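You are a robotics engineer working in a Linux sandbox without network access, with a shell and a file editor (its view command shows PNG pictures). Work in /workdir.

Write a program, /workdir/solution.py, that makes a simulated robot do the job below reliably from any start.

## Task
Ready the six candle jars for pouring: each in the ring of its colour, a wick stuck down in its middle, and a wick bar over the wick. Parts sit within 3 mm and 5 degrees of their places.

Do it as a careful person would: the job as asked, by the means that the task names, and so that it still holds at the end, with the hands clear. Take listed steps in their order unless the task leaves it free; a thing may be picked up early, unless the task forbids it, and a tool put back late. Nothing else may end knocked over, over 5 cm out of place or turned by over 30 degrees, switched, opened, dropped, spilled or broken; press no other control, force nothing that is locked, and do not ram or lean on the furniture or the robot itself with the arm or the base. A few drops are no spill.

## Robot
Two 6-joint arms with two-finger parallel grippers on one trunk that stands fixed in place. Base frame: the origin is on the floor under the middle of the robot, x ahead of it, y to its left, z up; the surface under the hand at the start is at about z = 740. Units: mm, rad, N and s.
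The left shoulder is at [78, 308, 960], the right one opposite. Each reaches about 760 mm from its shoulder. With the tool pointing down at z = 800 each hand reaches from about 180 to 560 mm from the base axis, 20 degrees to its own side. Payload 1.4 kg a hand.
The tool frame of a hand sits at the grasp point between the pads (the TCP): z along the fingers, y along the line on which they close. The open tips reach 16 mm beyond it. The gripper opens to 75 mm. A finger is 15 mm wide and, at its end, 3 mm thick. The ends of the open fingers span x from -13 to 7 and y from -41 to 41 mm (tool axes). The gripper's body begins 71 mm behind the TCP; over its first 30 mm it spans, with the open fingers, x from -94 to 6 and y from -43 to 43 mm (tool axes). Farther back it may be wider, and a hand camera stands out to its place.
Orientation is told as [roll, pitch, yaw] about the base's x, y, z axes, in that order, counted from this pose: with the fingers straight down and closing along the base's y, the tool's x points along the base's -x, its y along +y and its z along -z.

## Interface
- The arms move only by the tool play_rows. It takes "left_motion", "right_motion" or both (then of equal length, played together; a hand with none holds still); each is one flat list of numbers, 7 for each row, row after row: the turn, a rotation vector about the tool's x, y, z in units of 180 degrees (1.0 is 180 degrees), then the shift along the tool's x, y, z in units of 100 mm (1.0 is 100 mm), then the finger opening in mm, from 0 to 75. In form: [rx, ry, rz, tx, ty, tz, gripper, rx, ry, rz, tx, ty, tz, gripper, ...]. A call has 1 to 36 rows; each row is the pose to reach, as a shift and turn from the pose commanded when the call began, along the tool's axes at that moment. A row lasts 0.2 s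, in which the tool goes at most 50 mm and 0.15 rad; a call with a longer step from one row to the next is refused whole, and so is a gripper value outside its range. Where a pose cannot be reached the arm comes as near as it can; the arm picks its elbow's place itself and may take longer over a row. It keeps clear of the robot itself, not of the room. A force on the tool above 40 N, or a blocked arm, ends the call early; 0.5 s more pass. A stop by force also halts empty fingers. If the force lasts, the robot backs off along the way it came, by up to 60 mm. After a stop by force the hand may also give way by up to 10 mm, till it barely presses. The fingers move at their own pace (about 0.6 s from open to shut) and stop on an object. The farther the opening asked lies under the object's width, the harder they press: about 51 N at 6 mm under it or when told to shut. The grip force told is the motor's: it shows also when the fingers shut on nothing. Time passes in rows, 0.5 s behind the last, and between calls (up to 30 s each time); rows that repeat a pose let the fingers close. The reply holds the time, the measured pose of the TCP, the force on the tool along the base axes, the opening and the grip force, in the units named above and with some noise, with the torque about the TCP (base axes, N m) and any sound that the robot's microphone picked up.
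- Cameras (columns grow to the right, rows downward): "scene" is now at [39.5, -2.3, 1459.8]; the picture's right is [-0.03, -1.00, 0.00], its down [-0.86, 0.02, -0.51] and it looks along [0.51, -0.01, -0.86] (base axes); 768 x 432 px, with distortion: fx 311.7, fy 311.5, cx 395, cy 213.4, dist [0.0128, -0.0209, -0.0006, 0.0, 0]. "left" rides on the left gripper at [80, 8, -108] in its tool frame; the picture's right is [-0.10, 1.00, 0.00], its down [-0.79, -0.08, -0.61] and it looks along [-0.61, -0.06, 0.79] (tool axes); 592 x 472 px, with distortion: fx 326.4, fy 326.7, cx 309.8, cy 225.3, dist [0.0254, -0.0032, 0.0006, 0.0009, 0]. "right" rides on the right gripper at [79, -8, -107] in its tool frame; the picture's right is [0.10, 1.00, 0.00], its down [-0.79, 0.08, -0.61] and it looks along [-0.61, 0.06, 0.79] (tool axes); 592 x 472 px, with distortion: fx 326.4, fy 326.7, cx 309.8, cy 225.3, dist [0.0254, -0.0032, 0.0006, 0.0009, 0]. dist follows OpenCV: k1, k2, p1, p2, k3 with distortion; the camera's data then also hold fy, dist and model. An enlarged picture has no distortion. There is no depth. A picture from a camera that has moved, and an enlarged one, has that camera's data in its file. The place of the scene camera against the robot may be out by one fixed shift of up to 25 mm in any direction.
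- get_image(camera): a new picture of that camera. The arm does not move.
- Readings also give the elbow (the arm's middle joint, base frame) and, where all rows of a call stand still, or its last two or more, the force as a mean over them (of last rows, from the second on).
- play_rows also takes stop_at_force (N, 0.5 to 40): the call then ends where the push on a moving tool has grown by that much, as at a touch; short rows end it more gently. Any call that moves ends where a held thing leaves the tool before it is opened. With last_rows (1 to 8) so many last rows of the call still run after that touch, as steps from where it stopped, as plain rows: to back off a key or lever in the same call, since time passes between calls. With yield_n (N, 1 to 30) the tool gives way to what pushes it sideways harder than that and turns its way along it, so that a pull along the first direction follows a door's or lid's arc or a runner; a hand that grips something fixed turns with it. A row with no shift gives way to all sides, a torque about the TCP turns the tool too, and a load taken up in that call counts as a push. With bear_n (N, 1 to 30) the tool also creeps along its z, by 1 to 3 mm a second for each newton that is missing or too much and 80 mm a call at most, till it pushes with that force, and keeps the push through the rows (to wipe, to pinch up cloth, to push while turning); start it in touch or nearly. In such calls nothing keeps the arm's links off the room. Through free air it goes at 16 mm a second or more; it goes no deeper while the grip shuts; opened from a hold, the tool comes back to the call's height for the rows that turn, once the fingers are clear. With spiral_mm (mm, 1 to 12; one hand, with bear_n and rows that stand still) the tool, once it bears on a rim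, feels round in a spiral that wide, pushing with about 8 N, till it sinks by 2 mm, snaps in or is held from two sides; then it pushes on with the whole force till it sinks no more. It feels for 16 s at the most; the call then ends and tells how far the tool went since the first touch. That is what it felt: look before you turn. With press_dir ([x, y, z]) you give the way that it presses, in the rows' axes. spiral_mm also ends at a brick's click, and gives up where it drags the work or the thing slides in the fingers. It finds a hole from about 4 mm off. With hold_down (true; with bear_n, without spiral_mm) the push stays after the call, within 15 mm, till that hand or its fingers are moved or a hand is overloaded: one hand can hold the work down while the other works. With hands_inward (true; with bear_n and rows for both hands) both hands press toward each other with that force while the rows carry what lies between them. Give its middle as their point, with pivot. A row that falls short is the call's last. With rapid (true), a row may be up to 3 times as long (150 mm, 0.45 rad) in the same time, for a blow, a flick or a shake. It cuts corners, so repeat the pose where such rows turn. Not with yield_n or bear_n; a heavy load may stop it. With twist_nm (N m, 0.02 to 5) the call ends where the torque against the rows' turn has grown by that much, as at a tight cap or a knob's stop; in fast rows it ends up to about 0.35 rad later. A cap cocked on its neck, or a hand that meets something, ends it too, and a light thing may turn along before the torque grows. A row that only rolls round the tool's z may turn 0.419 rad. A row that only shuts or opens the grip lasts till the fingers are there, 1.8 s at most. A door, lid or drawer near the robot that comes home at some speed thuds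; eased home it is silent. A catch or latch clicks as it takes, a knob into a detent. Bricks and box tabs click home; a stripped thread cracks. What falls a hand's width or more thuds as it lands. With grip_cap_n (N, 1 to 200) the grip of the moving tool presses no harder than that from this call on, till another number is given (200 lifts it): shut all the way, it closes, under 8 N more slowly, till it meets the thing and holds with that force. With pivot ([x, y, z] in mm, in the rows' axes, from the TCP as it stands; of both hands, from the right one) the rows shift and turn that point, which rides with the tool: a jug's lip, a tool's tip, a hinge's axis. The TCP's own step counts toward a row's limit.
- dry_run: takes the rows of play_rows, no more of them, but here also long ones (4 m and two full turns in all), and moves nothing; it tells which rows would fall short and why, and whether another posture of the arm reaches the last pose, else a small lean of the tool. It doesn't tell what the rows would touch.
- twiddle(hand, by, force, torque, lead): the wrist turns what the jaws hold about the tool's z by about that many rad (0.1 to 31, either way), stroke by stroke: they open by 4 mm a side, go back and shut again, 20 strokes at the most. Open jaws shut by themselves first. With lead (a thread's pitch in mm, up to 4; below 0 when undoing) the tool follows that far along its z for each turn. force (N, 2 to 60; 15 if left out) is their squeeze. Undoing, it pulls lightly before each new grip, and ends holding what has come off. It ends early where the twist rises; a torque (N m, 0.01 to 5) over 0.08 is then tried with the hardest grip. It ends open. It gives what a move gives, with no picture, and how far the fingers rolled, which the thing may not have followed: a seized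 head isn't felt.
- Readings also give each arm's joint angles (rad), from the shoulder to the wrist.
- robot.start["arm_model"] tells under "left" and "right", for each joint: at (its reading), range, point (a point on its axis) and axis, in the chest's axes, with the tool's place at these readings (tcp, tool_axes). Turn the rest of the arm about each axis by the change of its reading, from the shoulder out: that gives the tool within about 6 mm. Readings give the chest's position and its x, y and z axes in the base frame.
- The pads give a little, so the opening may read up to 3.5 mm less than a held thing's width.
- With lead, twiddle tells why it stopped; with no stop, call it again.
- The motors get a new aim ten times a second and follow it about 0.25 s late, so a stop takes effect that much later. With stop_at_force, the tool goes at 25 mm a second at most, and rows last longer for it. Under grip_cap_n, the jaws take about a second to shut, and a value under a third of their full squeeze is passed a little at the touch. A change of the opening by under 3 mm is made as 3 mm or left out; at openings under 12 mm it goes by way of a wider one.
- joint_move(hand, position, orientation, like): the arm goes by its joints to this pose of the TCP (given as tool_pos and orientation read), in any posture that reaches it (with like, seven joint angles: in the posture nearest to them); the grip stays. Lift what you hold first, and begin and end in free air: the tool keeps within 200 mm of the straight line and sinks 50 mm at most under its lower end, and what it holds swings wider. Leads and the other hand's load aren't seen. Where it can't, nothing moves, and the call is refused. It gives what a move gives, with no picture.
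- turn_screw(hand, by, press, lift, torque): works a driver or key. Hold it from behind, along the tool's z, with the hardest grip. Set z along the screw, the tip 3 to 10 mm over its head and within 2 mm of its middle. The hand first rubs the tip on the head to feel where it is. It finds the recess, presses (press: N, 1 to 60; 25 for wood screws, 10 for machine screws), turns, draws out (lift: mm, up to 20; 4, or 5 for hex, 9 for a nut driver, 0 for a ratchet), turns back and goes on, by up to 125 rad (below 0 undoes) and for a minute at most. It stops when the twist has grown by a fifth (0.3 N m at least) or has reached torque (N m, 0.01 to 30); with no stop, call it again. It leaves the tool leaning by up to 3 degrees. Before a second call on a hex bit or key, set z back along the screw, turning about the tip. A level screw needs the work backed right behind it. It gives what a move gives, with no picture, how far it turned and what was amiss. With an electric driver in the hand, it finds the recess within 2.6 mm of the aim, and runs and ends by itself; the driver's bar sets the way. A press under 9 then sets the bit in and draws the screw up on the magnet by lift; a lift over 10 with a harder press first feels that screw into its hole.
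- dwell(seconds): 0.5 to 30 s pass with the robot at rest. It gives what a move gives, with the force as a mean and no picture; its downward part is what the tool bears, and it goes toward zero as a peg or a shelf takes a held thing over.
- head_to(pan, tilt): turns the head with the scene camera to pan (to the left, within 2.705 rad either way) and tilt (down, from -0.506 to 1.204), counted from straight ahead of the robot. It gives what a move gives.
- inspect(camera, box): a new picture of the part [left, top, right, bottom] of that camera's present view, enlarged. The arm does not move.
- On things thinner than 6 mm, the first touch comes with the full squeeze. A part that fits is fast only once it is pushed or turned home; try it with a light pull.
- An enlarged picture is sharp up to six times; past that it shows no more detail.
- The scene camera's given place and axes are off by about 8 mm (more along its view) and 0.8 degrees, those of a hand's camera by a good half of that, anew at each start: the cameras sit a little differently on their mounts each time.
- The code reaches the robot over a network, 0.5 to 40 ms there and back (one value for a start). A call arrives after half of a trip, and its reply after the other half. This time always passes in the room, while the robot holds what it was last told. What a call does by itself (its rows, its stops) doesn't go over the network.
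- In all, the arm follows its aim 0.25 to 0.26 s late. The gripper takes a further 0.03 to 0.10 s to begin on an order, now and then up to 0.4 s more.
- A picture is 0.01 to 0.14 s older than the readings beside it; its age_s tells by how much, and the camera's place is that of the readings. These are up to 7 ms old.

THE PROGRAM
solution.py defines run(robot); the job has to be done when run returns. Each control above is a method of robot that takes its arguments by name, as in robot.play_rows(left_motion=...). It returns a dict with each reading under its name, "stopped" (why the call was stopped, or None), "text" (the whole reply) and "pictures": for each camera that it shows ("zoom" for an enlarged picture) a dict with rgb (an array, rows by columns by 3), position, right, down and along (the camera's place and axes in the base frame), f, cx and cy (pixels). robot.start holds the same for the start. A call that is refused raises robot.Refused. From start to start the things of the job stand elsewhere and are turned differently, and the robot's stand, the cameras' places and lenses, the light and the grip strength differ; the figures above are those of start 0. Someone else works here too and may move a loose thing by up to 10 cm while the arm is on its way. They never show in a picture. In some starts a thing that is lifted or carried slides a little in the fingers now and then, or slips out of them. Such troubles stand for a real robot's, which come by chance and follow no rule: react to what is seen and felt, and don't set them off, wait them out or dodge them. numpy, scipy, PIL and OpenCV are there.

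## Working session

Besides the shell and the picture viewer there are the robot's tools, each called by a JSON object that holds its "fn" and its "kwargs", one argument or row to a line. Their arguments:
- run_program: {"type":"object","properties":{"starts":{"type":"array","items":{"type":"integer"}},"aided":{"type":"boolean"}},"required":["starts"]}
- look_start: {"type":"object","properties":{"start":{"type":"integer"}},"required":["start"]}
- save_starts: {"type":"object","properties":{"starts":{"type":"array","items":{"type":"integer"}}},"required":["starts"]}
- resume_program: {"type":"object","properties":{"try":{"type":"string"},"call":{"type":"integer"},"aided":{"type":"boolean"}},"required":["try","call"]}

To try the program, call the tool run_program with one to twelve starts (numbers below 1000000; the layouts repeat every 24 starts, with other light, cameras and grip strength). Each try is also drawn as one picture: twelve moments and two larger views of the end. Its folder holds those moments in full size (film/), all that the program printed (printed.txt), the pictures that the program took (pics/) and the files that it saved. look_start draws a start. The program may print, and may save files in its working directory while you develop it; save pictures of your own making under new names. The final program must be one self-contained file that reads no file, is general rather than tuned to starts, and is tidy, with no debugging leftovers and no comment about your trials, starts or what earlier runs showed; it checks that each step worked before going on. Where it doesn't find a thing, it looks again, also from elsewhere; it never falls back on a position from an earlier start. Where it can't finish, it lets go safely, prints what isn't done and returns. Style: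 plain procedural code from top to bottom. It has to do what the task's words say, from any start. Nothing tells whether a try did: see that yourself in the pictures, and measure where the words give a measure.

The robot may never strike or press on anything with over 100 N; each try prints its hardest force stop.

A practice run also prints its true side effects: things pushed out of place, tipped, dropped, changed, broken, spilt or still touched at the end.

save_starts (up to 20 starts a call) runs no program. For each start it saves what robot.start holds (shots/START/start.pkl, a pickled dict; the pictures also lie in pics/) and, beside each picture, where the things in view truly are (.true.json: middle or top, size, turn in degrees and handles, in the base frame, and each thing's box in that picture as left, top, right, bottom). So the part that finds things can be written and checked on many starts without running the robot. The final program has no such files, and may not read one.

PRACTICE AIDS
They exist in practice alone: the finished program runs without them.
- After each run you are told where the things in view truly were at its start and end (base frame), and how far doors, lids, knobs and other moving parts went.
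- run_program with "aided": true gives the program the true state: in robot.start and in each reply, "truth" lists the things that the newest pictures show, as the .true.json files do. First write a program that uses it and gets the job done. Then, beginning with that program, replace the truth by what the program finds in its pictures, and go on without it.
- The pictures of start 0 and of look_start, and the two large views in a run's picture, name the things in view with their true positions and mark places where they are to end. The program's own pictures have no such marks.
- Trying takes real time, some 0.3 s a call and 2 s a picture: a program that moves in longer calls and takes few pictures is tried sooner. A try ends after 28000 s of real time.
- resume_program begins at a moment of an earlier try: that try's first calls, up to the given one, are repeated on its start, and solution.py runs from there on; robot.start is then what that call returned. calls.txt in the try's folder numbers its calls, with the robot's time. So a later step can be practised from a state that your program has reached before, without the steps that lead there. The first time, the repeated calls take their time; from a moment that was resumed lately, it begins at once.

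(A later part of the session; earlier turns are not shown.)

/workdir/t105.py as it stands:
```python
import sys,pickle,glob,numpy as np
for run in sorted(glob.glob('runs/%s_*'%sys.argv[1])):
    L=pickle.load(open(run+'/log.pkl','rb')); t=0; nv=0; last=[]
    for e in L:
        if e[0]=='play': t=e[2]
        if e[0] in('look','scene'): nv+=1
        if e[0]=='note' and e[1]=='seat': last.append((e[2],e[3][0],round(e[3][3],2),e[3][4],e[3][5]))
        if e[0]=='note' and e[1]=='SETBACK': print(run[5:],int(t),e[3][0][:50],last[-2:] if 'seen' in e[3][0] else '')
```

{"fn": "run_program", "kwargs": {
  "starts": [84,85,86,87,88,89,90,91,92,93,94,95],
  "aided": true
}}

```text
start 84: the program ran to its end; ended at 1903 s after 1333 calls; force stops 4, the hardest at 40 N; side effects: none; picture: runs/056_start84/film.png
truly, at the start (base frame, mm): candle jar middle [517.0, 314.0, 770.0], turned -142.0 degrees; tabbed wick middle [397.0, -199.0, 789.0], turned -72.0 degrees; wick bar middle [586.0, -111.0, 747.0], turned 5.0 degrees; candle jar middle [347.0, 268.0, 770.0], turned 43.0 degrees; tabbed wick middle [415.0, -256.0, 789.0], turned -72.0 degrees; wick bar middle [614.0, -158.0, 747.0], turned 9.0 degrees; candle jar middle [765.0, 402.0, 770.0], turned -149.0 degrees; tabbed wick middle [434.0, -313.0, 789.0], turned -72.0 degrees; wick bar middle [585.0, -209.0, 747.0], turned 8.0 degrees; candle jar middle [539.0, 420.0, 770.0], turned 132.0 degrees; tabbed wick middle [454.0, -180.0, 789.0], turned -72.0 degrees; wick bar middle [721.0, -226.0, 747.0], turned 16.0 degrees; candle jar middle [232.0, 283.0, 770.0], turned 88.0 degrees; tabbed wick middle [473.0, -237.0, 789.0], turned -72.0 degrees; wick bar middle [591.0, -282.0,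 747.0], turned 10.0 degrees; candle jar middle [314.0, 105.0, 770.0], turned 112.0 degrees
truly, at the end (base frame, mm): candle jar middle [523.0, -116.0, 770.0], turned -180.0 degrees; tabbed wick middle [361.0, 302.0, 790.0], turned -17.0 degrees; wick bar middle [343.0, 180.0, 803.0], turned 84.0 degrees; candle jar middle [403.0, -98.0, 770.0], turned -6.0 degrees; tabbed wick middle [403.0, -97.0, 790.0], turned -47.0 degrees; wick bar middle [279.0, 118.0, 803.0], turned 122.0 degrees; candle jar middle [321.0, -61.0, 770.0], turned -142.0 degrees; tabbed wick middle [321.0, -61.0, 790.0], turned -26.0 degrees; wick bar middle [524.0, -115.0, 803.0], turned 72.0 degrees; candle jar middle [360.0, 303.0, 770.0], turned 116.0 degrees; tabbed wick middle [522.0, -117.0, 790.0], turned -63.0 degrees; wick bar middle [321.0, -62.0, 803.0], turned 100.0 degrees; candle jar middle [341.0, 181.0, 770.0], turned 105.0 degrees; tabbed wick middle [278.0, 117.0, 790.0], turned -18.0 degrees; wick bar middle [360.0, 302.0, 803.0], turned -75.0 degrees; candle jar middle [280.0, 119.0, 770.0], turned 115.0 degrees
Setback: the jar is not where it was.
Setback: stopped in row 1 (left hand): the force on the tool passed its limit at 40 N (the readings are from after the stop); the commanded pose is now the measured one.
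Setback: stopped in row 1 (right hand): the force on the tool passed its limit at 40 N (the readings are from after the stop); the commanded pose is now the measured one.
Setback: stopped in row 1 (right hand): the force on the tool passed its limit at 40 N (the readings are from after the stop); the commanded pose is now the measured one.
Setback: stopped in row 1 (left hand): the force on the tool passed its limit at 40 N (the readings are from after the stop); the commanded pose is now the measured one.
job time 1640
bonds  3? 5S 4S 0S 2S 1S

start 85: the program ran to its end; ended at 1789 s after 1291 calls; force stops 1, the hardest at 40 N; side effects: none; picture: runs/056_start85/film.png
truly, at the start (base frame, mm): candle jar middle [332.0, 167.0, 770.0], turned -111.0 degrees; tabbed wick middle [384.0, -149.0, 789.0], turned -81.0 degrees; wick bar middle [672.0, -64.0, 747.0], turned 101.0 degrees; candle jar middle [447.0, 333.0, 770.0], turned -16.0 degrees; tabbed wick middle [393.0, -208.0, 789.0], turned -81.0 degrees; wick bar middle [570.0, -119.0, 747.0], turned 8.0 degrees; candle jar middle [458.0, 577.0, 770.0], turned 149.0 degrees; tabbed wick middle [402.0, -268.0, 789.0], turned -81.0 degrees; wick bar middle [663.0, -168.0, 747.0], turned 8.0 degrees; candle jar middle [545.0, 492.0, 770.0], turned 179.0 degrees; tabbed wick middle [443.0, -140.0, 789.0], turned -81.0 degrees; wick bar middle [550.0, -191.0, 747.0], turned 20.0 degrees; candle jar middle [277.0, 269.0, 770.0], turned 47.0 degrees; tabbed wick middle [452.0, -199.0, 789.0], turned -81.0 degrees; wick bar middle [653.0, -224.0, 747.0], turned -26.0 degrees; candle jar middle [610.0, 308.0, 770.0], turned 128.0 degrees
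truly, at the end (base frame, mm): candle jar middle [338.0, 289.0, 770.0], turned -97.0 degrees; tabbed wick middle [254.0, 113.0, 790.0], turned -71.0 degrees; wick bar middle [279.0, -110.0, 803.0], turned 105.0 degrees; candle jar middle [358.0, -69.0, 770.0], turned -83.0 degrees; tabbed wick middle [337.0, 171.0, 790.0], turned -46.0 degrees; wick bar middle [339.0, 289.0, 803.0], turned -69.0 degrees; candle jar middle [254.0, 113.0, 770.0], turned 72.0 degrees; tabbed wick middle [279.0, -111.0, 790.0], turned -42.0 degrees; wick bar middle [381.0, 91.0, 803.0], turned 113.0 degrees; candle jar middle [279.0, -111.0, 770.0], turned 132.0 degrees; tabbed wick middle [338.0, 288.0, 790.0], turned -37.0 degrees; wick bar middle [253.0, 113.0, 803.0], turned -122.0 degrees; candle jar middle [336.0, 171.0, 770.0], turned 31.0 degrees; tabbed wick middle [380.0, 90.0, 790.0], turned -44.0 degrees; wick bar middle [358.0, -68.0, 803.0], turned 83.0 degrees; candle jar middle [380.0, 90.0, 770.0], turned 118.0 degrees
Setback: stopped in row 5 (left hand): the held thing left the tool; the commanded pose is now the measured one.
Setback: stopped in row 1 (left hand): the force on the tool passed its limit at 40 N (the readings are from after the stop); the commanded pose is now the measured one.
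job time 1528
bonds  3S 5S 4? 0S 2S 1S

start 86: the program ran to its end; ended at 1955 s after 1450 calls; force stops 0; side effects: none; picture: runs/056_start86/film.png
truly, at the start (base frame, mm): candle jar middle [549.0, 404.0, 770.0], turned -126.0 degrees; tabbed wick middle [369.0, -234.0, 789.0], turned -83.0 degrees; wick bar middle [684.0, -144.0, 747.0], turned 1.0 degrees; candle jar middle [362.0, 60.0, 770.0], turned 170.0 degrees; tabbed wick middle [376.0, -293.0, 789.0], turned -83.0 degrees; wick bar middle [558.0, -215.0, 747.0], turned 12.0 degrees; candle jar middle [415.0, 508.0, 770.0], turned 18.0 degrees; tabbed wick middle [384.0, -353.0, 789.0], turned -83.0 degrees; wick bar middle [608.0, -286.0, 747.0], turned 33.0 degrees; candle jar middle [480.0, 244.0, 770.0], turned 167.0 degrees; tabbed wick middle [429.0, -227.0, 789.0], turned -83.0 degrees; wick bar middle [573.0, -361.0, 747.0], turned 1.0 degrees; candle jar middle [603.0, 279.0, 770.0], turned -35.0 degrees; tabbed wick middle [436.0, -286.0, 789.0], turned -83.0 degrees; wick bar middle [651.0, -408.0, 747.0], turned 5.0 degrees; candle jar middle [694.0, 19.0, 770.0], turned 106.0 degrees
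truly, at the end (base frame, mm): candle jar middle [344.0, 158.0, 770.0], turned -160.0 degrees; tabbed wick middle [604.0, 98.0, 798.0], turned -62.0 degrees; wick bar middle [322.0, -103.0, 803.0], turned 103.0 degrees; candle jar middle [344.0, 19.0, 770.0], turned 174.0 degrees; tabbed wick middle [363.0, 277.0, 790.0], turned -16.0 degrees; wick bar middle [615.0, 102.0, 802.0], turned -75.0 degrees; candle jar middle [323.0, -103.0, 770.0], turned -47.0 degrees; tabbed wick middle [344.0, 19.0, 790.0], turned -19.0 degrees; wick bar middle [363.0, 278.0, 803.0], turned 125.0 degrees; candle jar middle [588.0, 91.0, 788.0], turned 125.0 degrees; tabbed wick middle [324.0, -102.0, 790.0], turned -87.0 degrees; wick bar middle [522.0, -222.0, 803.0], turned 70.0 degrees; candle jar middle [522.0, -223.0, 770.0], turned -86.0 degrees; tabbed wick middle [343.0, 157.0, 790.0], turned -33.0 degrees; wick bar middle [343.0, 158.0, 803.0], turned 98.0 degrees; candle jar middle [363.0, 277.0, 770.0], turned 127.0 degrees
Setback: the jar is not seen in the hand.
job time 1714
bonds  3S 5S 4S 0! 2S 1?

start 87: the program ran to its end; ended at 1706 s after 1276 calls; force stops 0; side effects: none; picture: runs/056_start87/film.png
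truly, at the start (base frame, mm): candle jar middle [490.0, 427.0, 770.0], turned 42.0 degrees; tabbed wick middle [340.0, -319.0, 789.0], turned -79.0 degrees; wick bar middle [651.0, -232.0, 747.0], turned 39.0 degrees; candle jar middle [362.0, 60.0, 770.0], turned 123.0 degrees; tabbed wick middle [352.0, -378.0, 789.0], turned -79.0 degrees; wick bar middle [529.0, -252.0, 747.0], turned 31.0 degrees; candle jar middle [729.0, 254.0, 770.0], turned -43.0 degrees; tabbed wick middle [364.0, -437.0, 789.0], turned -79.0 degrees; wick bar middle [622.0, -314.0, 747.0], turned -16.0 degrees; candle jar middle [573.0, 157.0, 770.0], turned -108.0 degrees; tabbed wick middle [399.0, -308.0, 789.0], turned -79.0 degrees; wick bar middle [617.0, -399.0, 747.0], turned -168.0 degrees; candle jar middle [322.0, 197.0, 770.0], turned -120.0 degrees; tabbed wick middle [411.0, -366.0, 789.0], turned -79.0 degrees; wick bar middle [555.0, -497.0, 747.0], turned -36.0 degrees; candle jar middle [592.0, 347.0, 770.0], turned -70.0 degrees
truly, at the end (base frame, mm): candle jar middle [331.0, 209.0, 770.0], turned 8.0 degrees; tabbed wick middle [349.0, -51.0, 790.0], turned -33.0 degrees; wick bar middle [254.0, 148.0, 803.0], turned 93.0 degrees; candle jar middle [349.0, -50.0, 770.0], turned 114.0 degrees; tabbed wick middle [333.0, 208.0, 790.0], turned -11.0 degrees; wick bar middle [332.0, 209.0, 803.0], turned 103.0 degrees; candle jar middle [327.0, -151.0, 770.0], turned -47.0 degrees; tabbed wick middle [327.0, -151.0, 790.0], turned -24.0 degrees; wick bar middle [249.0, -70.0, 803.0], turned 111.0 degrees; candle jar middle [452.0, 249.0, 770.0], turned -100.0 degrees; tabbed wick middle [249.0, -72.0, 790.0], turned -31.0 degrees; wick bar middle [349.0, -50.0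, 803.0], turned -67.0 degrees; candle jar middle [249.0, -70.0, 770.0], turned -136.0 degrees; tabbed wick middle [452.0, 249.0, 790.0], turned -16.0 degrees; wick bar middle [451.0, 249.0, 803.0], turned 109.0 degrees; candle jar middle [253.0, 148.0, 770.0], turned -112.0 degrees
job time 1447
bonds  3S 5S 4? 0S 2S 1S

start 88: the program ran to its end; ended at 1734 s after 1253 calls; force stops 1, the hardest at 40 N; side effects: none; picture: runs/056_start88/film.png
truly, at the start (base frame, mm): candle jar middle [344.0, 462.0, 770.0], turned 42.0 degrees; tabbed wick middle [329.0, -221.0, 789.0], turned -62.0 degrees; wick bar middle [627.0, -186.0, 747.0], turned 49.0 degrees; candle jar middle [317.0, -76.0, 770.0], turned 70.0 degrees; tabbed wick middle [357.0, -274.0, 789.0], turned -62.0 degrees; wick bar middle [606.0, -255.0, 747.0], turned -3.0 degrees; candle jar middle [363.0, 83.0, 770.0], turned 102.0 degrees; tabbed wick middle [385.0, -327.0, 789.0], turned -62.0 degrees; wick bar middle [537.0, -328.0, 747.0], turned -1.0 degrees; candle jar middle [755.0, 247.0, 770.0], turned 170.0 degrees; tabbed wick middle [383.0, -193.0, 789.0], turned -62.0 degrees; wick bar middle [752.0, -310.0, 747.0], turned -147.0 degrees; candle jar middle [529.0, 338.0, 770.0], turned 68.0 degrees; tabbed wick middle [410.0, -246.0, 789.0], turned -62.0 degrees; wick bar middle [592.0, -520.0, 747.0], turned 112.0 degrees; candle jar middle [320.0, 297.0, 770.0], turned -97.0 degrees
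truly, at the end (base frame, mm): tabbed wick middle [258.0, 113.0, 790.0], turned -42.0 degrees; candle jar middle [341.0, 54.0, 770.0], turned 68.0 degrees; tabbed wick middle [322.0, -66.0, 790.0], turned -52.0 degrees; wick bar middle [341.0, 55.0, 803.0], turned 121.0 degrees; tabbed wick middle [473.0, -10.0, 802.0], turned -17.0 degrees; candle jar middle [323.0, -66.0, 770.0], turned 177.0 degrees; wick bar middle [322.0, -66.0, 803.0], turned -75.0 degrees; candle jar middle [258.0, 113.0, 770.0], turned 21.0 degrees; wick bar middle [472.0, -10.0, 815.0], turned -88.0 degrees; candle jar middle [473.0, -10.0, 782.0], turned -96.0 degrees; tabbed wick middle [341.0, 53.0, 790.0], turned -8.0 degrees; wick bar middle [258.0, 112.0, 803.0], turned 78.0 degrees; wick plate middle [384.0, -260.0, 742.0], turned -62.0 degrees
Setback: the jar is not where it was.
Setback: the bar is not seen at its place.
Setback: stopped in row 1 (right hand): the force on the tool passed its limit at 40 N (the readings are from after the stop); the commanded pose is now the measured one.
job time 1488
bonds  3FAIL 5S 4! 0S 2? 1S

start 89: the program ran to its end; ended at 1726 s after 1230 calls; force stops 0; side effects: none; picture: runs/056_start89/film.png
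truly, at the start (base frame, mm): candle jar middle [642.0, 70.0, 770.0], turned -38.0 degrees; tabbed wick middle [301.0, -217.0, 789.0], turned -78.0 degrees; wick bar middle [610.0, -190.0, 747.0], turned 37.0 degrees; candle jar middle [605.0, 404.0, 770.0], turned -96.0 degrees; tabbed wick middle [314.0, -276.0, 789.0], turned -78.0 degrees; wick bar middle [490.0, -199.0, 747.0], turned -22.0 degrees; candle jar middle [442.0, 461.0, 770.0], turned 73.0 degrees; tabbed wick middle [327.0, -334.0, 789.0], turned -78.0 degrees; wick bar middle [726.0, -263.0, 747.0], turned 81.0 degrees; candle jar middle [503.0, 213.0, 770.0], turned -20.0 degrees; tabbed wick middle [360.0, -204.0, 789.0], turned -78.0 degrees; wick bar middle [519.0, -372.0, 747.0], turned -44.0 degrees; candle jar middle [406.0, 315.0, 770.0], turned -154.0 degrees; tabbed wick middle [372.0, -263.0, 789.0], turned -78.0 degrees; wick bar middle [672.0, -380.0, 747.0], turned -90.0 degrees; candle jar middle [359.0, -43.0, 770.0], turned -91.0 degrees
truly, at the end (base frame, mm): candle jar middle [341.0, 266.0, 770.0], turned -24.0 degrees; tabbed wick middle [339.0, 65.0, 790.0], turned -54.0 degrees; wick bar middle [440.0, 328.0, 803.0], turned 125.0 degrees; candle jar middle [440.0, 206.0, 770.0], turned -121.0 degrees; tabbed wick middle [439.0, 206.0, 790.0], turned -21.0 degrees; wick bar middle [341.0, 66.0, 803.0], turned 73.0 degrees; candle jar middle [320.0, -53.0, 770.0], turned 23.0 degrees; tabbed wick middle [320.0, -53.0, 790.0], turned -25.0 degrees; wick bar middle [321.0, -54.0, 803.0], turned 107.0 degrees; candle jar middle [340.0, 66.0, 770.0], turned -49.0 degrees; tabbed wick middle [340.0, 266.0, 790.0], turned -32.0 degrees; wick bar middle [483.0, -232.0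, 803.0], turned 76.0 degrees; candle jar middle [440.0, 328.0, 770.0], turned -152.0 degrees; tabbed wick middle [440.0, 327.0, 790.0], turned -20.0 degrees; wick bar middle [439.0, 206.0, 803.0], turned 112.0 degrees; candle jar middle [482.0, -232.0, 770.0], turned -123.0 degrees
job time 1463
bonds  3S 5S 4S 0S 2? 1S

start 90: the program ran to its end; ended at 1731 s after 1246 calls; force stops 0; side effects: none; picture: runs/056_start90/film.png
truly, at the start (base frame, mm): candle jar middle [555.0, 288.0, 770.0], turned -143.0 degrees; tabbed wick middle [351.0, -176.0, 789.0], turned -79.0 degrees; wick bar middle [658.0, -114.0, 747.0], turned 115.0 degrees; candle jar middle [462.0, 288.0, 770.0], turned -87.0 degrees; tabbed wick middle [362.0, -234.0, 789.0], turned -79.0 degrees; wick bar middle [519.0, -167.0, 747.0], turned -12.0 degrees; candle jar middle [249.0, 349.0, 770.0], turned -148.0 degrees; tabbed wick middle [373.0, -293.0, 789.0], turned -79.0 degrees; wick bar middle [714.0, -186.0, 747.0], turned 3.0 degrees; candle jar middle [677.0, 365.0, 770.0], turned -19.0 degrees; tabbed wick middle [410.0, -164.0, 789.0], turned -79.0 degrees; wick bar middle [537.0, -253.0, 747.0], turned 9.0 degrees; candle jar middle [565.0, 521.0, 770.0], turned -149.0 degrees; tabbed wick middle [421.0, -223.0, 789.0], turned -79.0 degrees; wick bar middle [642.0, -269.0, 747.0], turned 2.0 degrees; candle jar middle [459.0, 463.0, 770.0], turned -140.0 degrees
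truly, at the end (base frame, mm): candle jar middle [363.0, 258.0, 770.0], turned -152.0 degrees; wick bar middle [363.0, 158.0, 803.0], turned 81.0 degrees; candle jar middle [361.0, -42.0, 770.0], turned -119.0 degrees; tabbed wick middle [359.0, -43.0, 790.0], turned -52.0 degrees; wick bar middle [361.0, -43.0, 803.0], turned 91.0 degrees; candle jar middle [362.0, 158.0, 770.0], turned 82.0 degrees; tabbed wick middle [281.0, -62.0, 790.0], turned -32.0 degrees; wick bar middle [280.0, -61.0, 803.0], turned 107.0 degrees; candle jar middle [281.0, -62.0, 770.0], turned -50.0 degrees; tabbed wick middle [285.0, 138.0, 790.0], turned -63.0 degrees; wick bar middle [284.0, 139.0, 803.0], turned 79.0 degrees; candle jar middle [284.0, 139.0, 770.0], turned 148.0 degrees; tabbed wick middle [521.0, -180.0, 790.0], turned -79.0 degrees; wick bar middle [522.0, -181.0, 803.0], turned 78.0 degrees; candle jar middle [521.0, -181.0, 770.0], turned 149.0 degrees; wick plate middle [392.0, -229.0, 742.0], turned -80.0 degrees
Setback: the bar is not where it was.
Setback: the jar is not seen in its ring.
job time 1460
bonds  3? 5S 4S 0S 2S 1S

start 91: the program ran to its end; ended at 1595 s after 1141 calls; force stops 1, the hardest at 40 N; side effects: none; picture: runs/056_start91/film.png
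truly, at the start (base frame, mm): candle jar middle [522.0, 254.0, 770.0], turned 78.0 degrees; tabbed wick middle [301.0, -172.0, 789.0], turned -78.0 degrees; wick bar middle [502.0, -258.0, 747.0], turned -26.0 degrees; candle jar middle [623.0, 194.0, 770.0], turned 77.0 degrees; tabbed wick middle [313.0, -231.0, 789.0], turned -78.0 degrees; wick bar middle [595.0, -253.0, 747.0], turned 0.0 degrees; candle jar middle [248.0, 243.0, 770.0], turned 77.0 degrees; tabbed wick middle [325.0, -290.0, 789.0], turned -78.0 degrees; wick bar middle [773.0, -227.0, 747.0], turned -173.0 degrees; candle jar middle [712.0, 392.0, 770.0], turned 129.0 degrees; tabbed wick middle [360.0, -160.0, 789.0], turned -78.0 degrees; wick bar middle [706.0, -271.0, 747.0], turned -5.0 degrees; candle jar middle [394.0, 401.0, 770.0], turned 43.0 degrees; tabbed wick middle [372.0, -219.0, 789.0], turned -78.0 degrees; wick bar middle [588.0, -398.0, 747.0], turned 14.0 degrees; candle jar middle [327.0, 66.0, 770.0], turned 120.0 degrees
truly, at the end (base frame, mm): candle jar middle [477.0, 209.0, 770.0], turned 70.0 degrees; wick bar middle [356.0, 169.0, 803.0], turned 92.0 degrees; candle jar middle [491.0, -229.0, 770.0], turned 21.0 degrees; tabbed wick middle [353.0, 28.0, 790.0], turned -43.0 degrees; wick bar middle [377.0, 289.0, 803.0], turned 119.0 degrees; candle jar middle [314.0, -71.0, 770.0], turned -11.0 degrees; tabbed wick middle [315.0, -71.0, 790.0], turned -36.0 degrees; wick bar middle [315.0, -72.0, 803.0], turned -72.0 degrees; candle jar middle [377.0, 289.0, 770.0], turned 119.0 degrees; tabbed wick middle [357.0, 168.0, 790.0], turned -50.0 degrees; wick bar middle [491.0, -230.0, 803.0], turned 63.0 degrees; candle jar middle [356.0, 168.0, 770.0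], turned -2.0 degrees; tabbed wick middle [477.0, 209.0, 790.0], turned -43.0 degrees; wick bar middle [354.0, 30.0, 803.0], turned 119.0 degrees; candle jar middle [353.0, 30.0, 770.0], turned 114.0 degrees; tabbed wick middle [491.0, -229.0, 790.0], turned -71.0 degrees
Setback: stopped in row 1 (right hand): the force on the tool passed its limit at 40 N (the readings are from after the stop); the commanded pose is now the measured one.
job time 1332
bonds  3S 5S 4? 0S 2S 1S

start 92: the program ran to its end; ended at 2073 s after 1528 calls; force stops 3, the hardest at 40 N; side effects: none; picture: runs/056_start92/film.png
truly, at the start (base frame, mm): candle jar middle [749.0, 181.0, 770.0], turned -61.0 degrees; tabbed wick middle [303.0, -250.0, 789.0], turned -76.0 degrees; wick bar middle [663.0, -265.0, 747.0], turned -83.0 degrees; candle jar middle [567.0, 234.0, 770.0], turned 39.0 degrees; tabbed wick middle [317.0, -309.0, 789.0], turned -76.0 degrees; wick bar middle [563.0, -340.0, 747.0], turned -15.0 degrees; candle jar middle [699.0, 390.0, 770.0], turned -133.0 degrees; tabbed wick middle [332.0, -367.0, 789.0], turned -76.0 degrees; wick bar middle [461.0, -434.0, 747.0], turned -2.0 degrees; candle jar middle [552.0, 114.0, 770.0], turned 106.0 degrees; tabbed wick middle [361.0, -236.0, 789.0], turned -76.0 degrees; wick bar middle [637.0, -446.0, 747.0], turned -5.0 degrees; candle jar middle [390.0, 411.0, 770.0], turned 70.0 degrees; tabbed wick middle [376.0, -294.0, 789.0], turned -76.0 degrees; wick bar middle [482.0, -509.0, 747.0], turned 13.0 degrees; candle jar middle [335.0, 93.0, 770.0], turned 114.0 degrees
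truly, at the end (base frame, mm): candle jar middle [259.0, 111.0, 770.0], turned -74.0 degrees; tabbed wick middle [291.0, -146.0, 784.0], turned -46.0 degrees; wick bar middle [476.0, 193.0, 803.0], turned 107.0 degrees; candle jar middle [358.0, 173.0, 770.0], turned 25.0 degrees; tabbed wick middle [359.0, 173.0, 790.0], turned -31.0 degrees; wick bar middle [260.0, 112.0, 803.0], turned 89.0 degrees; candle jar middle [297.0, -160.0, 770.0], turned -152.0 degrees; tabbed wick middle [241.0, 11.0, 790.0], turned -11.0 degrees; wick bar middle [260.0, -96.0, 808.0], turned 123.0 degrees; candle jar middle [476.0, 194.0, 770.0], turned 112.0 degrees; tabbed wick middle [261.0, 110.0, 790.0], turned -60.0 degrees; wick bar middle [241.0, 12.0, 803.0], turned 129.0 degrees; candle jar middle [241.0, 12.0, 770.0], turned 36.0 degrees; tabbed wick middle [262.0, -102.0, 795.0], turned -34.0 degrees; wick bar middle [360.0, 174.0, 803.0], turned 114.0 degrees; candle jar middle [265.0, -108.0, 777.0], turned 102.0 degrees
Setback: stopped in row 9 (left hand): the arm was blocked; the commanded pose is now the measured one.
Setback: the bar is not seen at its place.
Setback: stopped in row 1 (right hand): the force on the tool passed its limit at 40 N (the readings are from after the stop); the commanded pose is now the measured one.
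Setback: stopped in row 1 (right hand): the force on the tool passed its limit at 40 N (the readings are from after the stop); the commanded pose is now the measured one.
Setback: stopped in row 1 (left hand): the force on the tool passed its limit at 40 N (the readings are from after the stop); the commanded pose is now the measured one.
Not done: the bar of ring 6.
job time 1822
bonds  3S 5! 4S 0? 2S 1S

start 93: the program ran to its end; ended at 1590 s after 1162 calls; force stops 0; side effects: none; picture: runs/056_start93/film.png
truly, at the start (base frame, mm): candle jar middle [652.0, 183.0, 770.0], turned 42.0 degrees; tabbed wick middle [327.0, -180.0, 789.0], turned -70.0 degrees; wick bar middle [667.0, -193.0, 747.0], turned -84.0 degrees; candle jar middle [376.0, 29.0, 770.0], turned -102.0 degrees; tabbed wick middle [347.0, -237.0, 789.0], turned -70.0 degrees; wick bar middle [601.0, -258.0, 747.0], turned 17.0 degrees; candle jar middle [564.0, 369.0, 770.0], turned -176.0 degrees; tabbed wick middle [367.0, -293.0, 789.0], turned -70.0 degrees; wick bar middle [533.0, -208.0, 747.0], turned -6.0 degrees; candle jar middle [490.0, 194.0, 770.0], turned 13.0 degrees; tabbed wick middle [383.0, -160.0, 789.0], turned -70.0 degrees; wick bar middle [687.0, -337.0, 747.0], turned 175.0 degrees; candle jar middle [267.0, 403.0, 770.0], turned 16.0 degrees; tabbed wick middle [403.0, -217.0, 789.0], turned -70.0 degrees; wick bar middle [575.0, -395.0, 747.0], turned -23.0 degrees; candle jar middle [367.0, 259.0, 770.0], turned -103.0 degrees
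truly, at the end (base frame, mm): candle jar middle [429.0, 202.0, 770.0], turned 40.0 degrees; tabbed wick middle [329.0, 34.0, 790.0], turned -47.0 degrees; wick bar middle [276.0, -60.0, 803.0], turned -68.0 degrees; candle jar middle [353.0, -40.0, 770.0], turned -107.0 degrees; wick bar middle [352.0, -39.0, 803.0], turned 110.0 degrees; candle jar middle [331.0, 41.0, 770.0], turned 137.0 degrees; tabbed wick middle [277.0, -61.0, 790.0], turned -25.0 degrees; wick bar middle [329.0, 159.0, 803.0], turned 93.0 degrees; candle jar middle [276.0, -61.0, 770.0], turned 4.0 degrees; tabbed wick middle [429.0, 202.0, 790.0], turned -47.0 degrees; wick bar middle [331.0, 40.0, 803.0], turned -111.0 degrees; candle jar middle [330.0, 160.0, 770.0], turned -35.0 degrees; tabbed wick middle [349.0, -34.0, 790.0], turned -43.0 degrees; wick bar middle [429.0, 201.0, 803.0], turned 109.0 degrees; candle jar middle [329.0, 281.0, 770.0], turned -100.0 degrees; tabbed wick middle [329.0, 159.0, 790.0], turned -30.0 degrees
Setback: the jar is not where it was.
job time 1327
bonds  3? 5S 4S 0FAIL 2FAIL 1S

start 94: the program ran to its end; ended at 1718 s after 1288 calls; force stops 0; side effects: none; picture: runs/056_start94/film.png
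truly, at the start (base frame, mm): candle jar middle [554.0, 283.0, 770.0], turned -171.0 degrees; tabbed wick middle [363.0, -194.0, 789.0], turned -114.0 degrees; wick bar middle [554.0, -195.0, 747.0], turned -22.0 degrees; candle jar middle [736.0, 327.0, 770.0], turned -154.0 degrees; tabbed wick middle [339.0, -248.0, 789.0], turned -114.0 degrees; wick bar middle [667.0, -20.0, 747.0], turned 106.0 degrees; candle jar middle [296.0, 213.0, 770.0], turned -61.0 degrees; tabbed wick middle [314.0, -303.0, 789.0], turned -114.0 degrees; wick bar middle [657.0, -221.0, 747.0], turned -37.0 degrees; candle jar middle [616.0, 421.0, 770.0], turned 164.0 degrees; tabbed wick middle [418.0, -218.0, 789.0], turned -114.0 degrees; wick bar middle [671.0, -302.0, 747.0], turned -13.0 degrees; candle jar middle [315.0, 75.0, 770.0], turned -153.0 degrees; tabbed wick middle [393.0, -273.0, 789.0], turned -114.0 degrees; wick bar middle [538.0, -247.0, 747.0], turned 4.0 degrees; candle jar middle [404.0, 401.0, 770.0], turned 55.0 degrees
truly, at the end (base frame, mm): candle jar middle [514.0, -162.0, 770.0], turned 147.0 degrees; tabbed wick middle [375.0, 138.0, 790.0], turned -83.0 degrees; wick bar middle [354.0, 257.0, 803.0], turned 103.0 degrees; candle jar middle [333.0, 58.0, 770.0], turned -147.0 degrees; tabbed wick middle [333.0, 57.0, 790.0], turned -72.0 degrees; wick bar middle [375.0, 137.0, 803.0], turned -105.0 degrees; candle jar middle [375.0, 138.0, 770.0], turned -37.0 degrees; tabbed wick middle [314.0, -61.0, 790.0], turned -70.0 degrees; wick bar middle [334.0, 59.0, 803.0], turned 103.0 degrees; candle jar middle [314.0, -63.0, 770.0], turned 124.0 degrees; tabbed wick middle [514.0, -162.0, 790.0], turned -107.0 degrees; wick bar middle [515.0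, -263.0, 803.0], turned 68.0 degrees; candle jar middle [354.0, 258.0, 770.0], turned -120.0 degrees; wick bar middle [515.0, -161.0, 803.0], turned 74.0 degrees; candle jar middle [515.0, -263.0, 770.0], turned -18.0 degrees; tabbed wick middle [356.0, 257.0, 790.0], turned -45.0 degrees
job time 1458
bonds  3? 5S 4S 0S 2S 1S

start 95: the program ran to its end; ended at 1984 s after 1510 calls; force stops 2, the hardest at 40 N; side effects: none; picture: runs/056_start95/film.png
truly, at the start (base frame, mm): candle jar middle [332.0, 257.0, 770.0], turned -69.0 degrees; tabbed wick middle [350.0, -213.0, 789.0], turned -112.0 degrees; wick bar middle [617.0, -215.0, 747.0], turned -4.0 degrees; candle jar middle [344.0, 39.0, 770.0], turned 15.0 degrees; tabbed wick middle [327.0, -269.0, 789.0], turned -112.0 degrees; wick bar middle [520.0, -226.0, 747.0], turned 19.0 degrees; candle jar middle [597.0, 193.0, 770.0], turned -159.0 degrees; tabbed wick middle [305.0, -324.0, 789.0], turned -112.0 degrees; wick bar middle [645.0, -265.0, 747.0], turned -7.0 degrees; candle jar middle [691.0, 377.0, 770.0], turned 114.0 degrees; tabbed wick middle [405.0, -236.0, 789.0], turned -112.0 degrees; wick bar middle [632.0, -345.0, 747.0], turned 0.0 degrees; candle jar middle [585.0, 357.0, 770.0], turned 29.0 degrees; tabbed wick middle [383.0, -291.0, 789.0], turned -112.0 degrees; wick bar middle [541.0, -297.0, 747.0], turned -26.0 degrees; candle jar middle [345.0, 374.0, 770.0], turned 13.0 degrees
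truly, at the end (base frame, mm): candle jar middle [245.0, 107.0, 770.0], turned -88.0 degrees; tabbed wick middle [345.0, 64.0, 790.0], turned -93.0 degrees; wick bar middle [245.0, 106.0, 803.0], turned 75.0 degrees; candle jar middle [326.0, -55.0, 770.0], turned 8.0 degrees; tabbed wick middle [345.0, 165.0, 790.0], turned -73.0 degrees; wick bar middle [346.0, 65.0, 803.0], turned -104.0 degrees; candle jar middle [345.0, 66.0, 770.0], turned 177.0 degrees; tabbed wick middle [265.0, -174.0, 790.0], turned -80.0 degrees; wick bar middle [327.0, -54.0, 803.0], turned 110.0 degrees; candle jar middle [264.0, -173.0, 770.0], turned 43.0 degrees; tabbed wick middle [347.0, 284.0, 790.0], turned -61.0 degrees; wick bar middle [346.0, 284.0, 803.0], turned 120.0 degrees; candle jar middle [348.0, 285.0, 770.0], turned 21.0 degrees; tabbed wick middle [326.0, -54.0, 790.0], turned -73.0 degrees; wick bar middle [346.0, 164.0, 803.0], turned 103.0 degrees; candle jar middle [346.0, 165.0, 770.0], turned -25.0 degrees
Setback: the jar does not go into its ring.
Setback: stopped in row 1 (left hand): the force on the tool passed its limit at 40 N (the readings are from after the stop); the commanded pose is now the measured one.
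Setback: stopped in row 1 (left hand): the force on the tool passed its limit at 40 N (the readings are from after the stop); the commanded pose is now the measured one.
job time 1724
bonds  3? 5S 4S 0S 2S 1S
```

```bash
cd /workdir && cp -r src src_056 && cat acc.py && python3 acc.py 056; python3 t105.py 056
```

```text
from dev import *
NAME={'candle jar':'jar','tabbed wick':'wick','wick bar':'bar'}
def final(L):
    E=[e for e in L if e[0]=='end truth']
    if not E: return None
    board=things_at(L,1e9)[1]; R=apply(board,RINGS); T=E[0][1]; out={}
    J=np.array([t['centre'][:2] for t in T if t['name']=='candle jar' and t['centre'][2]==782 or t['centre'][2]==783])
    best=min(((np.sum(np.minimum(4,np.linalg.norm(J[:,None]-(R[:,:2]+j-r),axis=2).min(1))),tuple(j-r)) for j in J for r in R[:,:2] if np.linalg.norm(j-r)<45))
    off=np.array(best[1]); D=J[:,None]-(R[:,:2]+off); near=np.linalg.norm(D,axis=2)<5
    C=(J[np.where(near)[0]]-(RINGS[np.where(near)[1],:2])).mean(0); R=RINGS[:,:2]+C
    for t in T:
        d=np.array(t['centre'][:2])-R; k=np.argmin(np.linalg.norm(d,axis=1))
        if np.linalg.norm(d[k])<15: out[NAME[t['name']],k]=np.r_[d[k],t['centre'][2]-{'jar':782,'wick':802,'bar':815}[NAME[t['name']]],wrap((t['yaw']-90)*DEG,np.pi)/DEG*(t['name']=='wick bar'),t['tilt']]
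    return out
def measures(L):
    V=views_of(L); M={}
    for e in L:
        if e[0]=='note' and e[1]=='MOVE' and e[3][2] is not None: M[e[3][0],e[3][2]]=dict(hand=[],scene=[],late=[])
        if e[0]=='note' and e[1]=='measure' and (e[3][0],e[3][1]) in M:
            k,r=e[3][:2]; m=M[k,r]; src='scene' if V[e[2]][0]=='scene' else 'hand'
            if src=='scene' and k=='wick' and ('bar',r) in M: src='late'
            m[src].append(np.r_[e[3][3],e[3][4],e[3][5]])
    return M
if __name__=='__main__':
    rows={}
    for run in sorted(x.split('/')[1] for a in sys.argv[1:] for x in glob.glob('runs/%s_*/log.pkl'%a)):
        L=load(run); F=final(L); M=measures(L)
        if not F: continue
        s=''
        for k in KINDS:
            v=[(r,F[k,r]) for r in range(6) if (k,r) in F]
            rel=[np.linalg.norm(f[:2]-F['jar',r][:2]) for r,f in v if ('jar',r) in F]
            if v: s+=' %s n%d abs%.1f rel%.1f z%d turn%d tilt%d |'%(k,len(v),max(np.linalg.norm(f[:2]) for r,f in v),max(rel),max(abs(f[2]) for r,f in v),max(abs(f[3]) for r,f in v),max(f[4] for r,f in v))
            for r,f in v:
                rows.setdefault((k,'true'),[]).append(f[:2])
                for src in ('hand','scene','late'):
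                    m=M.get((k,r),{}).get(src)
                    if m: rows.setdefault((k,src),[]).append((m[0] if src=='hand' else np.median(m,0))[:2]-f[:2])
        print(run,s)
    for k in sorted(rows):
        a=np.array(rows[k]); print(k,len(a),'mean',a.mean(0),'sd',a.std(0),'max',np.sort(np.linalg.norm(a,axis=1))[-3:])
056_start84  jar n6 abs1.5 rel0.0 z0 turn0 tilt0 | wick n5 abs2.3 rel2.2 z0 turn0 tilt0 | bar n5 abs1.3 rel1.4 z0 turn2 tilt0 |
056_start85  jar n6 abs1.3 rel0.0 z0 turn0 tilt0 | wick n5 abs1.8 rel2.0 z0 turn0 tilt0 | bar n5 abs2.0 rel2.0 z0 turn1 tilt0 |
056_start86  jar n6 abs1.3 rel0.0 z0 turn0 tilt0 | wick n5 abs1.8 rel1.4 z0 turn0 tilt0 | bar n5 abs2.0 rel2.0 z0 turn1 tilt0 |
056_start87  jar n6 abs1.0 rel0.0 z0 turn0 tilt0 | wick n5 abs1.9 rel2.2 z0 turn0 tilt0 | bar n5 abs1.7 rel2.2 z0 turn2 tilt0 |
056_start88  jar n6 abs1.3 rel0.0 z0 turn0 tilt0 | wick n5 abs1.9 rel2.2 z0 turn0 tilt0 | bar n5 abs1.6 rel1.4 z0 turn2 tilt0 |
056_start89  jar n6 abs0.9 rel0.0 z0 turn0 tilt0 | wick n5 abs1.7 rel1.4 z0 turn0 tilt0 | bar n5 abs1.5 rel1.0 z0 turn2 tilt0 |
056_start90  jar n6 abs0.8 rel0.0 z0 turn0 tilt0 | wick n5 abs2.0 rel1.4 z0 turn0 tilt0 | bar n5 abs1.7 rel1.4 z0 turn0 tilt0 |
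056_start91  jar n6 abs1.2 rel0.0 z0 turn0 tilt0 | wick n5 abs2.0 rel1.4 z0 turn0 tilt0 | bar n5 abs1.1 rel1.0 z0 turn2 tilt0 |
056_start92  jar n6 abs0.8 rel0.0 z0 turn0 tilt0 | wick n5 abs1.7 rel2.2 z0 turn0 tilt0 | bar n5 abs1.5 rel2.0 z0 turn3 tilt0 |
056_start93  jar n6 abs0.7 rel0.0 z0 turn0 tilt0 | wick n5 abs2.1 rel2.2 z0 turn0 tilt0 | bar n5 abs1.9 rel1.4 z0 turn1 tilt0 |
056_start94  jar n6 abs1.4 rel0.0 z0 turn0 tilt0 | wick n5 abs1.4 rel2.0 z0 turn0 tilt0 | bar n5 abs2.5 rel1.4 z0 turn2 tilt0 |
056_start95  jar n6 abs1.2 rel0.0 z0 turn0 tilt0 | wick n5 abs2.1 rel2.0 z0 turn0 tilt0 | bar n5 abs1.5 rel1.4 z0 turn1 tilt0 |
('bar', 'hand') 60 mean [-0.05  0.09] sd [0.82 0.65] max [1.93 2.   2.03]
('bar', 'scene') 60 mean [0.13 0.15] sd [0.59 0.52] max [1.5  1.53 1.94]
('bar', 'true') 60 mean [ 0.03 -0.1 ] sd [0.86 0.74] max [2.01 2.01 2.46]
('jar', 'hand') 72 mean [-0.01  0.04] sd [0.53 0.52] max [1.31 1.32 1.81]
('jar', 'scene') 72 mean [-0.28 -0.09] sd [0.42 0.36] max [1.3  1.47 1.51]
('jar', 'true') 72 mean [0. 0.] sd [0.6  0.55] max [1.34 1.43 1.54]
('wick', 'hand') 60 mean [0.39 0.25] sd [0.94 0.9 ] max [2.4  2.59 2.6 ]
('wick', 'late') 59 mean [0.02 0.08] sd [0.55 0.52] max [1.25 1.27 1.94]
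('wick', 'scene') 60 mean [0.06 0.07] sd [1.05 0.82] max [2.84 3.01 3.29]
('wick', 'true') 60 mean [-0.15 -0.32] sd [0.84 0.92] max [2.09 2.11 2.32]
056_start84 184 the jar is not where it was 
056_start84 971 stopped in row 1 (left hand): the force on the too 
056_start84 1210 stopped in row 1 (right hand): the force on the to 
056_start84 1225 stopped in row 1 (right hand): the force on the to 
056_start84 1463 stopped in row 1 (left hand): the force on the too 
056_start85 177 stopped in row 5 (left hand): the held thing left  
056_start85 1068 stopped in row 1 (left hand): the force on the too 
056_start86 243 the jar is not seen in the hand [(60, 'jar', np.float64(0.94), 140, 1), (60, 'jar', np.float64(0.94), 140, 1)]
056_start88 214 the jar is not where it was 
056_start88 894 the bar is not seen at its place [(180, 'jar', np.float64(0.16), 107, 0), (180, 'jar', np.float64(0.16), 107, 0)]
056_start88 1437 stopped in row 1 (right hand): the force on the to 
056_start90 106 the bar is not where it was 
056_start90 1027 the jar is not seen in its ring [(189, 'jar', np.float64(0.87), 76, 1), (190, 'jar', np.float64(0.44), 78, 1)]
056_start91 1304 stopped in row 1 (right hand): the force on the to 
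056_start92 484 stopped in row 9 (left hand): the arm was blocked; 
056_start92 1035 the bar is not seen at its place [(189, 'jar', np.float64(0.26), 111, 0), (189, 'jar', np.float64(0.26), 111, 0)]
056_start92 1208 stopped in row 1 (right hand): the force on the to 
056_start92 1285 stopped in row 1 (right hand): the force on the to 
056_start92 1467 stopped in row 1 (left hand): the force on the too 
056_start93 132 the jar is not where it was 
056_start95 335 the jar does not go into its ring 
056_start95 1001 stopped in row 1 (left hand): the force on the too 
056_start95 1163 stopped in row 1 (left hand): the force on the too 
```

```bash
cd /workdir && python3 summ.py 056_start92; python3 summ.py 056_start93 700
```

```text
== 056_start92
  84 666 bar(689,-270)>pinch r c11 t40 #43-43 
 121 666 bar(697,-272)>(346,-92) r c13 t46 #47-47 
 158 666 jar(582,109)>0 l c3 t40 #51-54  0.07
 201 566 jar(424,409)>1 l c9 t51 #58-61  0.48
 244 466 jar(365,91)>2 r c1 t25 #65-68  0.21
 287 366 jar(781,175)>3 l c23 t68 #72-75  0.24
 331 266 jar(599,230)>4 l c2 t33 #79-82  0.04
 373 166 jar(733,384)>5 l c8 t51 #86-89  0.54
 419 066 wick(415,-353)>0 r c3 t40 #93-98  0.16 !stopped in row 9 (left hand): the arm was blocke
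 488 056 doubt wick 0 #102-102  0.59
 552 press 0 t40 b52 #110-111  (15N -0.5 -0.3) wick0.32 wick0.04
 565 056 wick(358,-369)>1 r c2 t33 #115-121  0.27
 618 press 1 t33 b53 #122-123  (17N -0.6 0.4) wick0.24 wick0.58
 631 046 wick(403,-297)>2 r c1 t25 #127-133  0.06
 714 press 2 t25 b39 #134-135  (15N 0.1 -0.2) wick0.39 wick0.40
 727 036 wick(388,-238)>3 r c1 t25 #139-145  0.28
 779 press 3 t25 b52 #146-147  (16N 0.0 -0.5) wick0.63 wick0.59
 792 026 wick(344,-311)>4 r c0 t15 #151-157  0.27
 840 press 4 t25 b74 #158-159  (16N -0.6 0.2) wick0.37 wick0.59
 852 016 wick(330,-253)>5 r c0 t5 #163-169  0.29
 910 press 5 t5 b47 #170-171  (17N 1.1 -0.1) wick0.47 wick0.55
 921 006 bar(351,-89)>0 r c18 t41 #175-181  0.48
 992 press 0 t40 b52 #182-183  (15N 0.2 -0.3) wick0.14 bar0.89 wick0.11
1005 005 bar(597,-22)>0 r c34 t41 #187-189  !the bar is not seen at its place
1058 005 doubt bar 0 #193-193  0.13
1101 press 0 t40 b52 #200-201  (16N 0.2 -0.1) wick0.27 bar0.42 wick0.26
1114 005 bar(661,-450)>1 r c12 t41 #205-215  0.49 !stopped in row 1 (right hand): the force on the 
1223 press 1 t33 b54 #216-217  (17N 0.3 0.6) wick0.36 bar0.69 wick0.37
1236 004 bar(596,-115)>1 r c19 t41 #221-229  0.63 !stopped in row 1 (right hand): the force on the 
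1299 press 1 t33 b54 #230-231  (15N 0.6 0.7) wick0.52 bar0.25 wick0.40
1313 004 bar(486,-436)>2 r c10 t26 #235-241  0.23
1375 press 2 t25 b50 #242-243  (18N 0.6 -0.2) wick0.31 bar0.13 wick0.31
1389 003 bar(588,-343)>3 r c3 t25 #247-258  0.20 !stopped in row 1 (left hand): the force on the t
1515 press 3 t25 b51 #259-260  (17N 0.5 0.2) wick0.64 bar0.49 wick0.58
1528 002 bar(506,-512)>4 r c2 t15 #264-271  0.15
1601 press 4 t25 b74 #272-273  (17N 0.3 -0.4) wick0.42 bar0.46 wick0.43
1613 search bar #277-325 
1850 BOND 3 True  
1889 BOND 5 True  
1930 BOND 4 True  
1975 BOND 0 None  
2017 BOND 2 True  
2062 BOND 1 True  
== 056_start93
 746 press 4 t25 b64 #157-158  (15N -0.7 0.6) wick0.21 wick0.20
 758 016 wick(378,-285)>5 r c0 t5 #162-168  0.08
 824 press 5 t5 b48 #169-170  (14N -0.5 0.4) wick0.19 wick0.16
 836 006 bar(697,-333)>0 r c22 t41 #174-180  0.29
 907 press 0 t25 b49 #181-182  (14N 1.4 0.1) wick0.44 bar0.24 wick0.21
 920 005 bar(583,-389)>1 r c8 t40 #186-189  1.13
 963 004 bar(580,-5)>1 l c12 t40 #193-198  0.24
1015 press 1 t33 b46 #199-200  (12N -0.2 -0.2) wick0.32 bar0.29 wick0.41
1031 004 bar(612,-253)>2 r c6 t25 #204-210  0.07
1095 press 2 t25 b50 #211-212  (16N 0.5 0.6) wick0.21 bar0.24 wick0.53
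1108 003 bar(545,-202)>3 r c4 t33 #216-222  0.16
1172 press 3 t5 b45 #223-224  (16N -0.0 0.1) wick0.22 bar0.48 wick0.18
1185 002 bar(607,-480)>4 r c4 t25 #228-234  0.21
1247 press 4 t25 b63 #235-236  (15N 0.6 0.8) wick0.23 bar0.22 wick0.19
1260 001 bar(665,-201)>5 r c6 t33 #240-246  0.19
1315 press 5 t5 b49 #247-248  (16N 0.4 0.4) wick0.48 bar0.22 wick0.46
1361 BOND 3 None  
1403 BOND 5 True  
1447 BOND 4 True  
1491 BOND 0 False  
1535 BOND 2 False  
1580 BOND 1 True  
```

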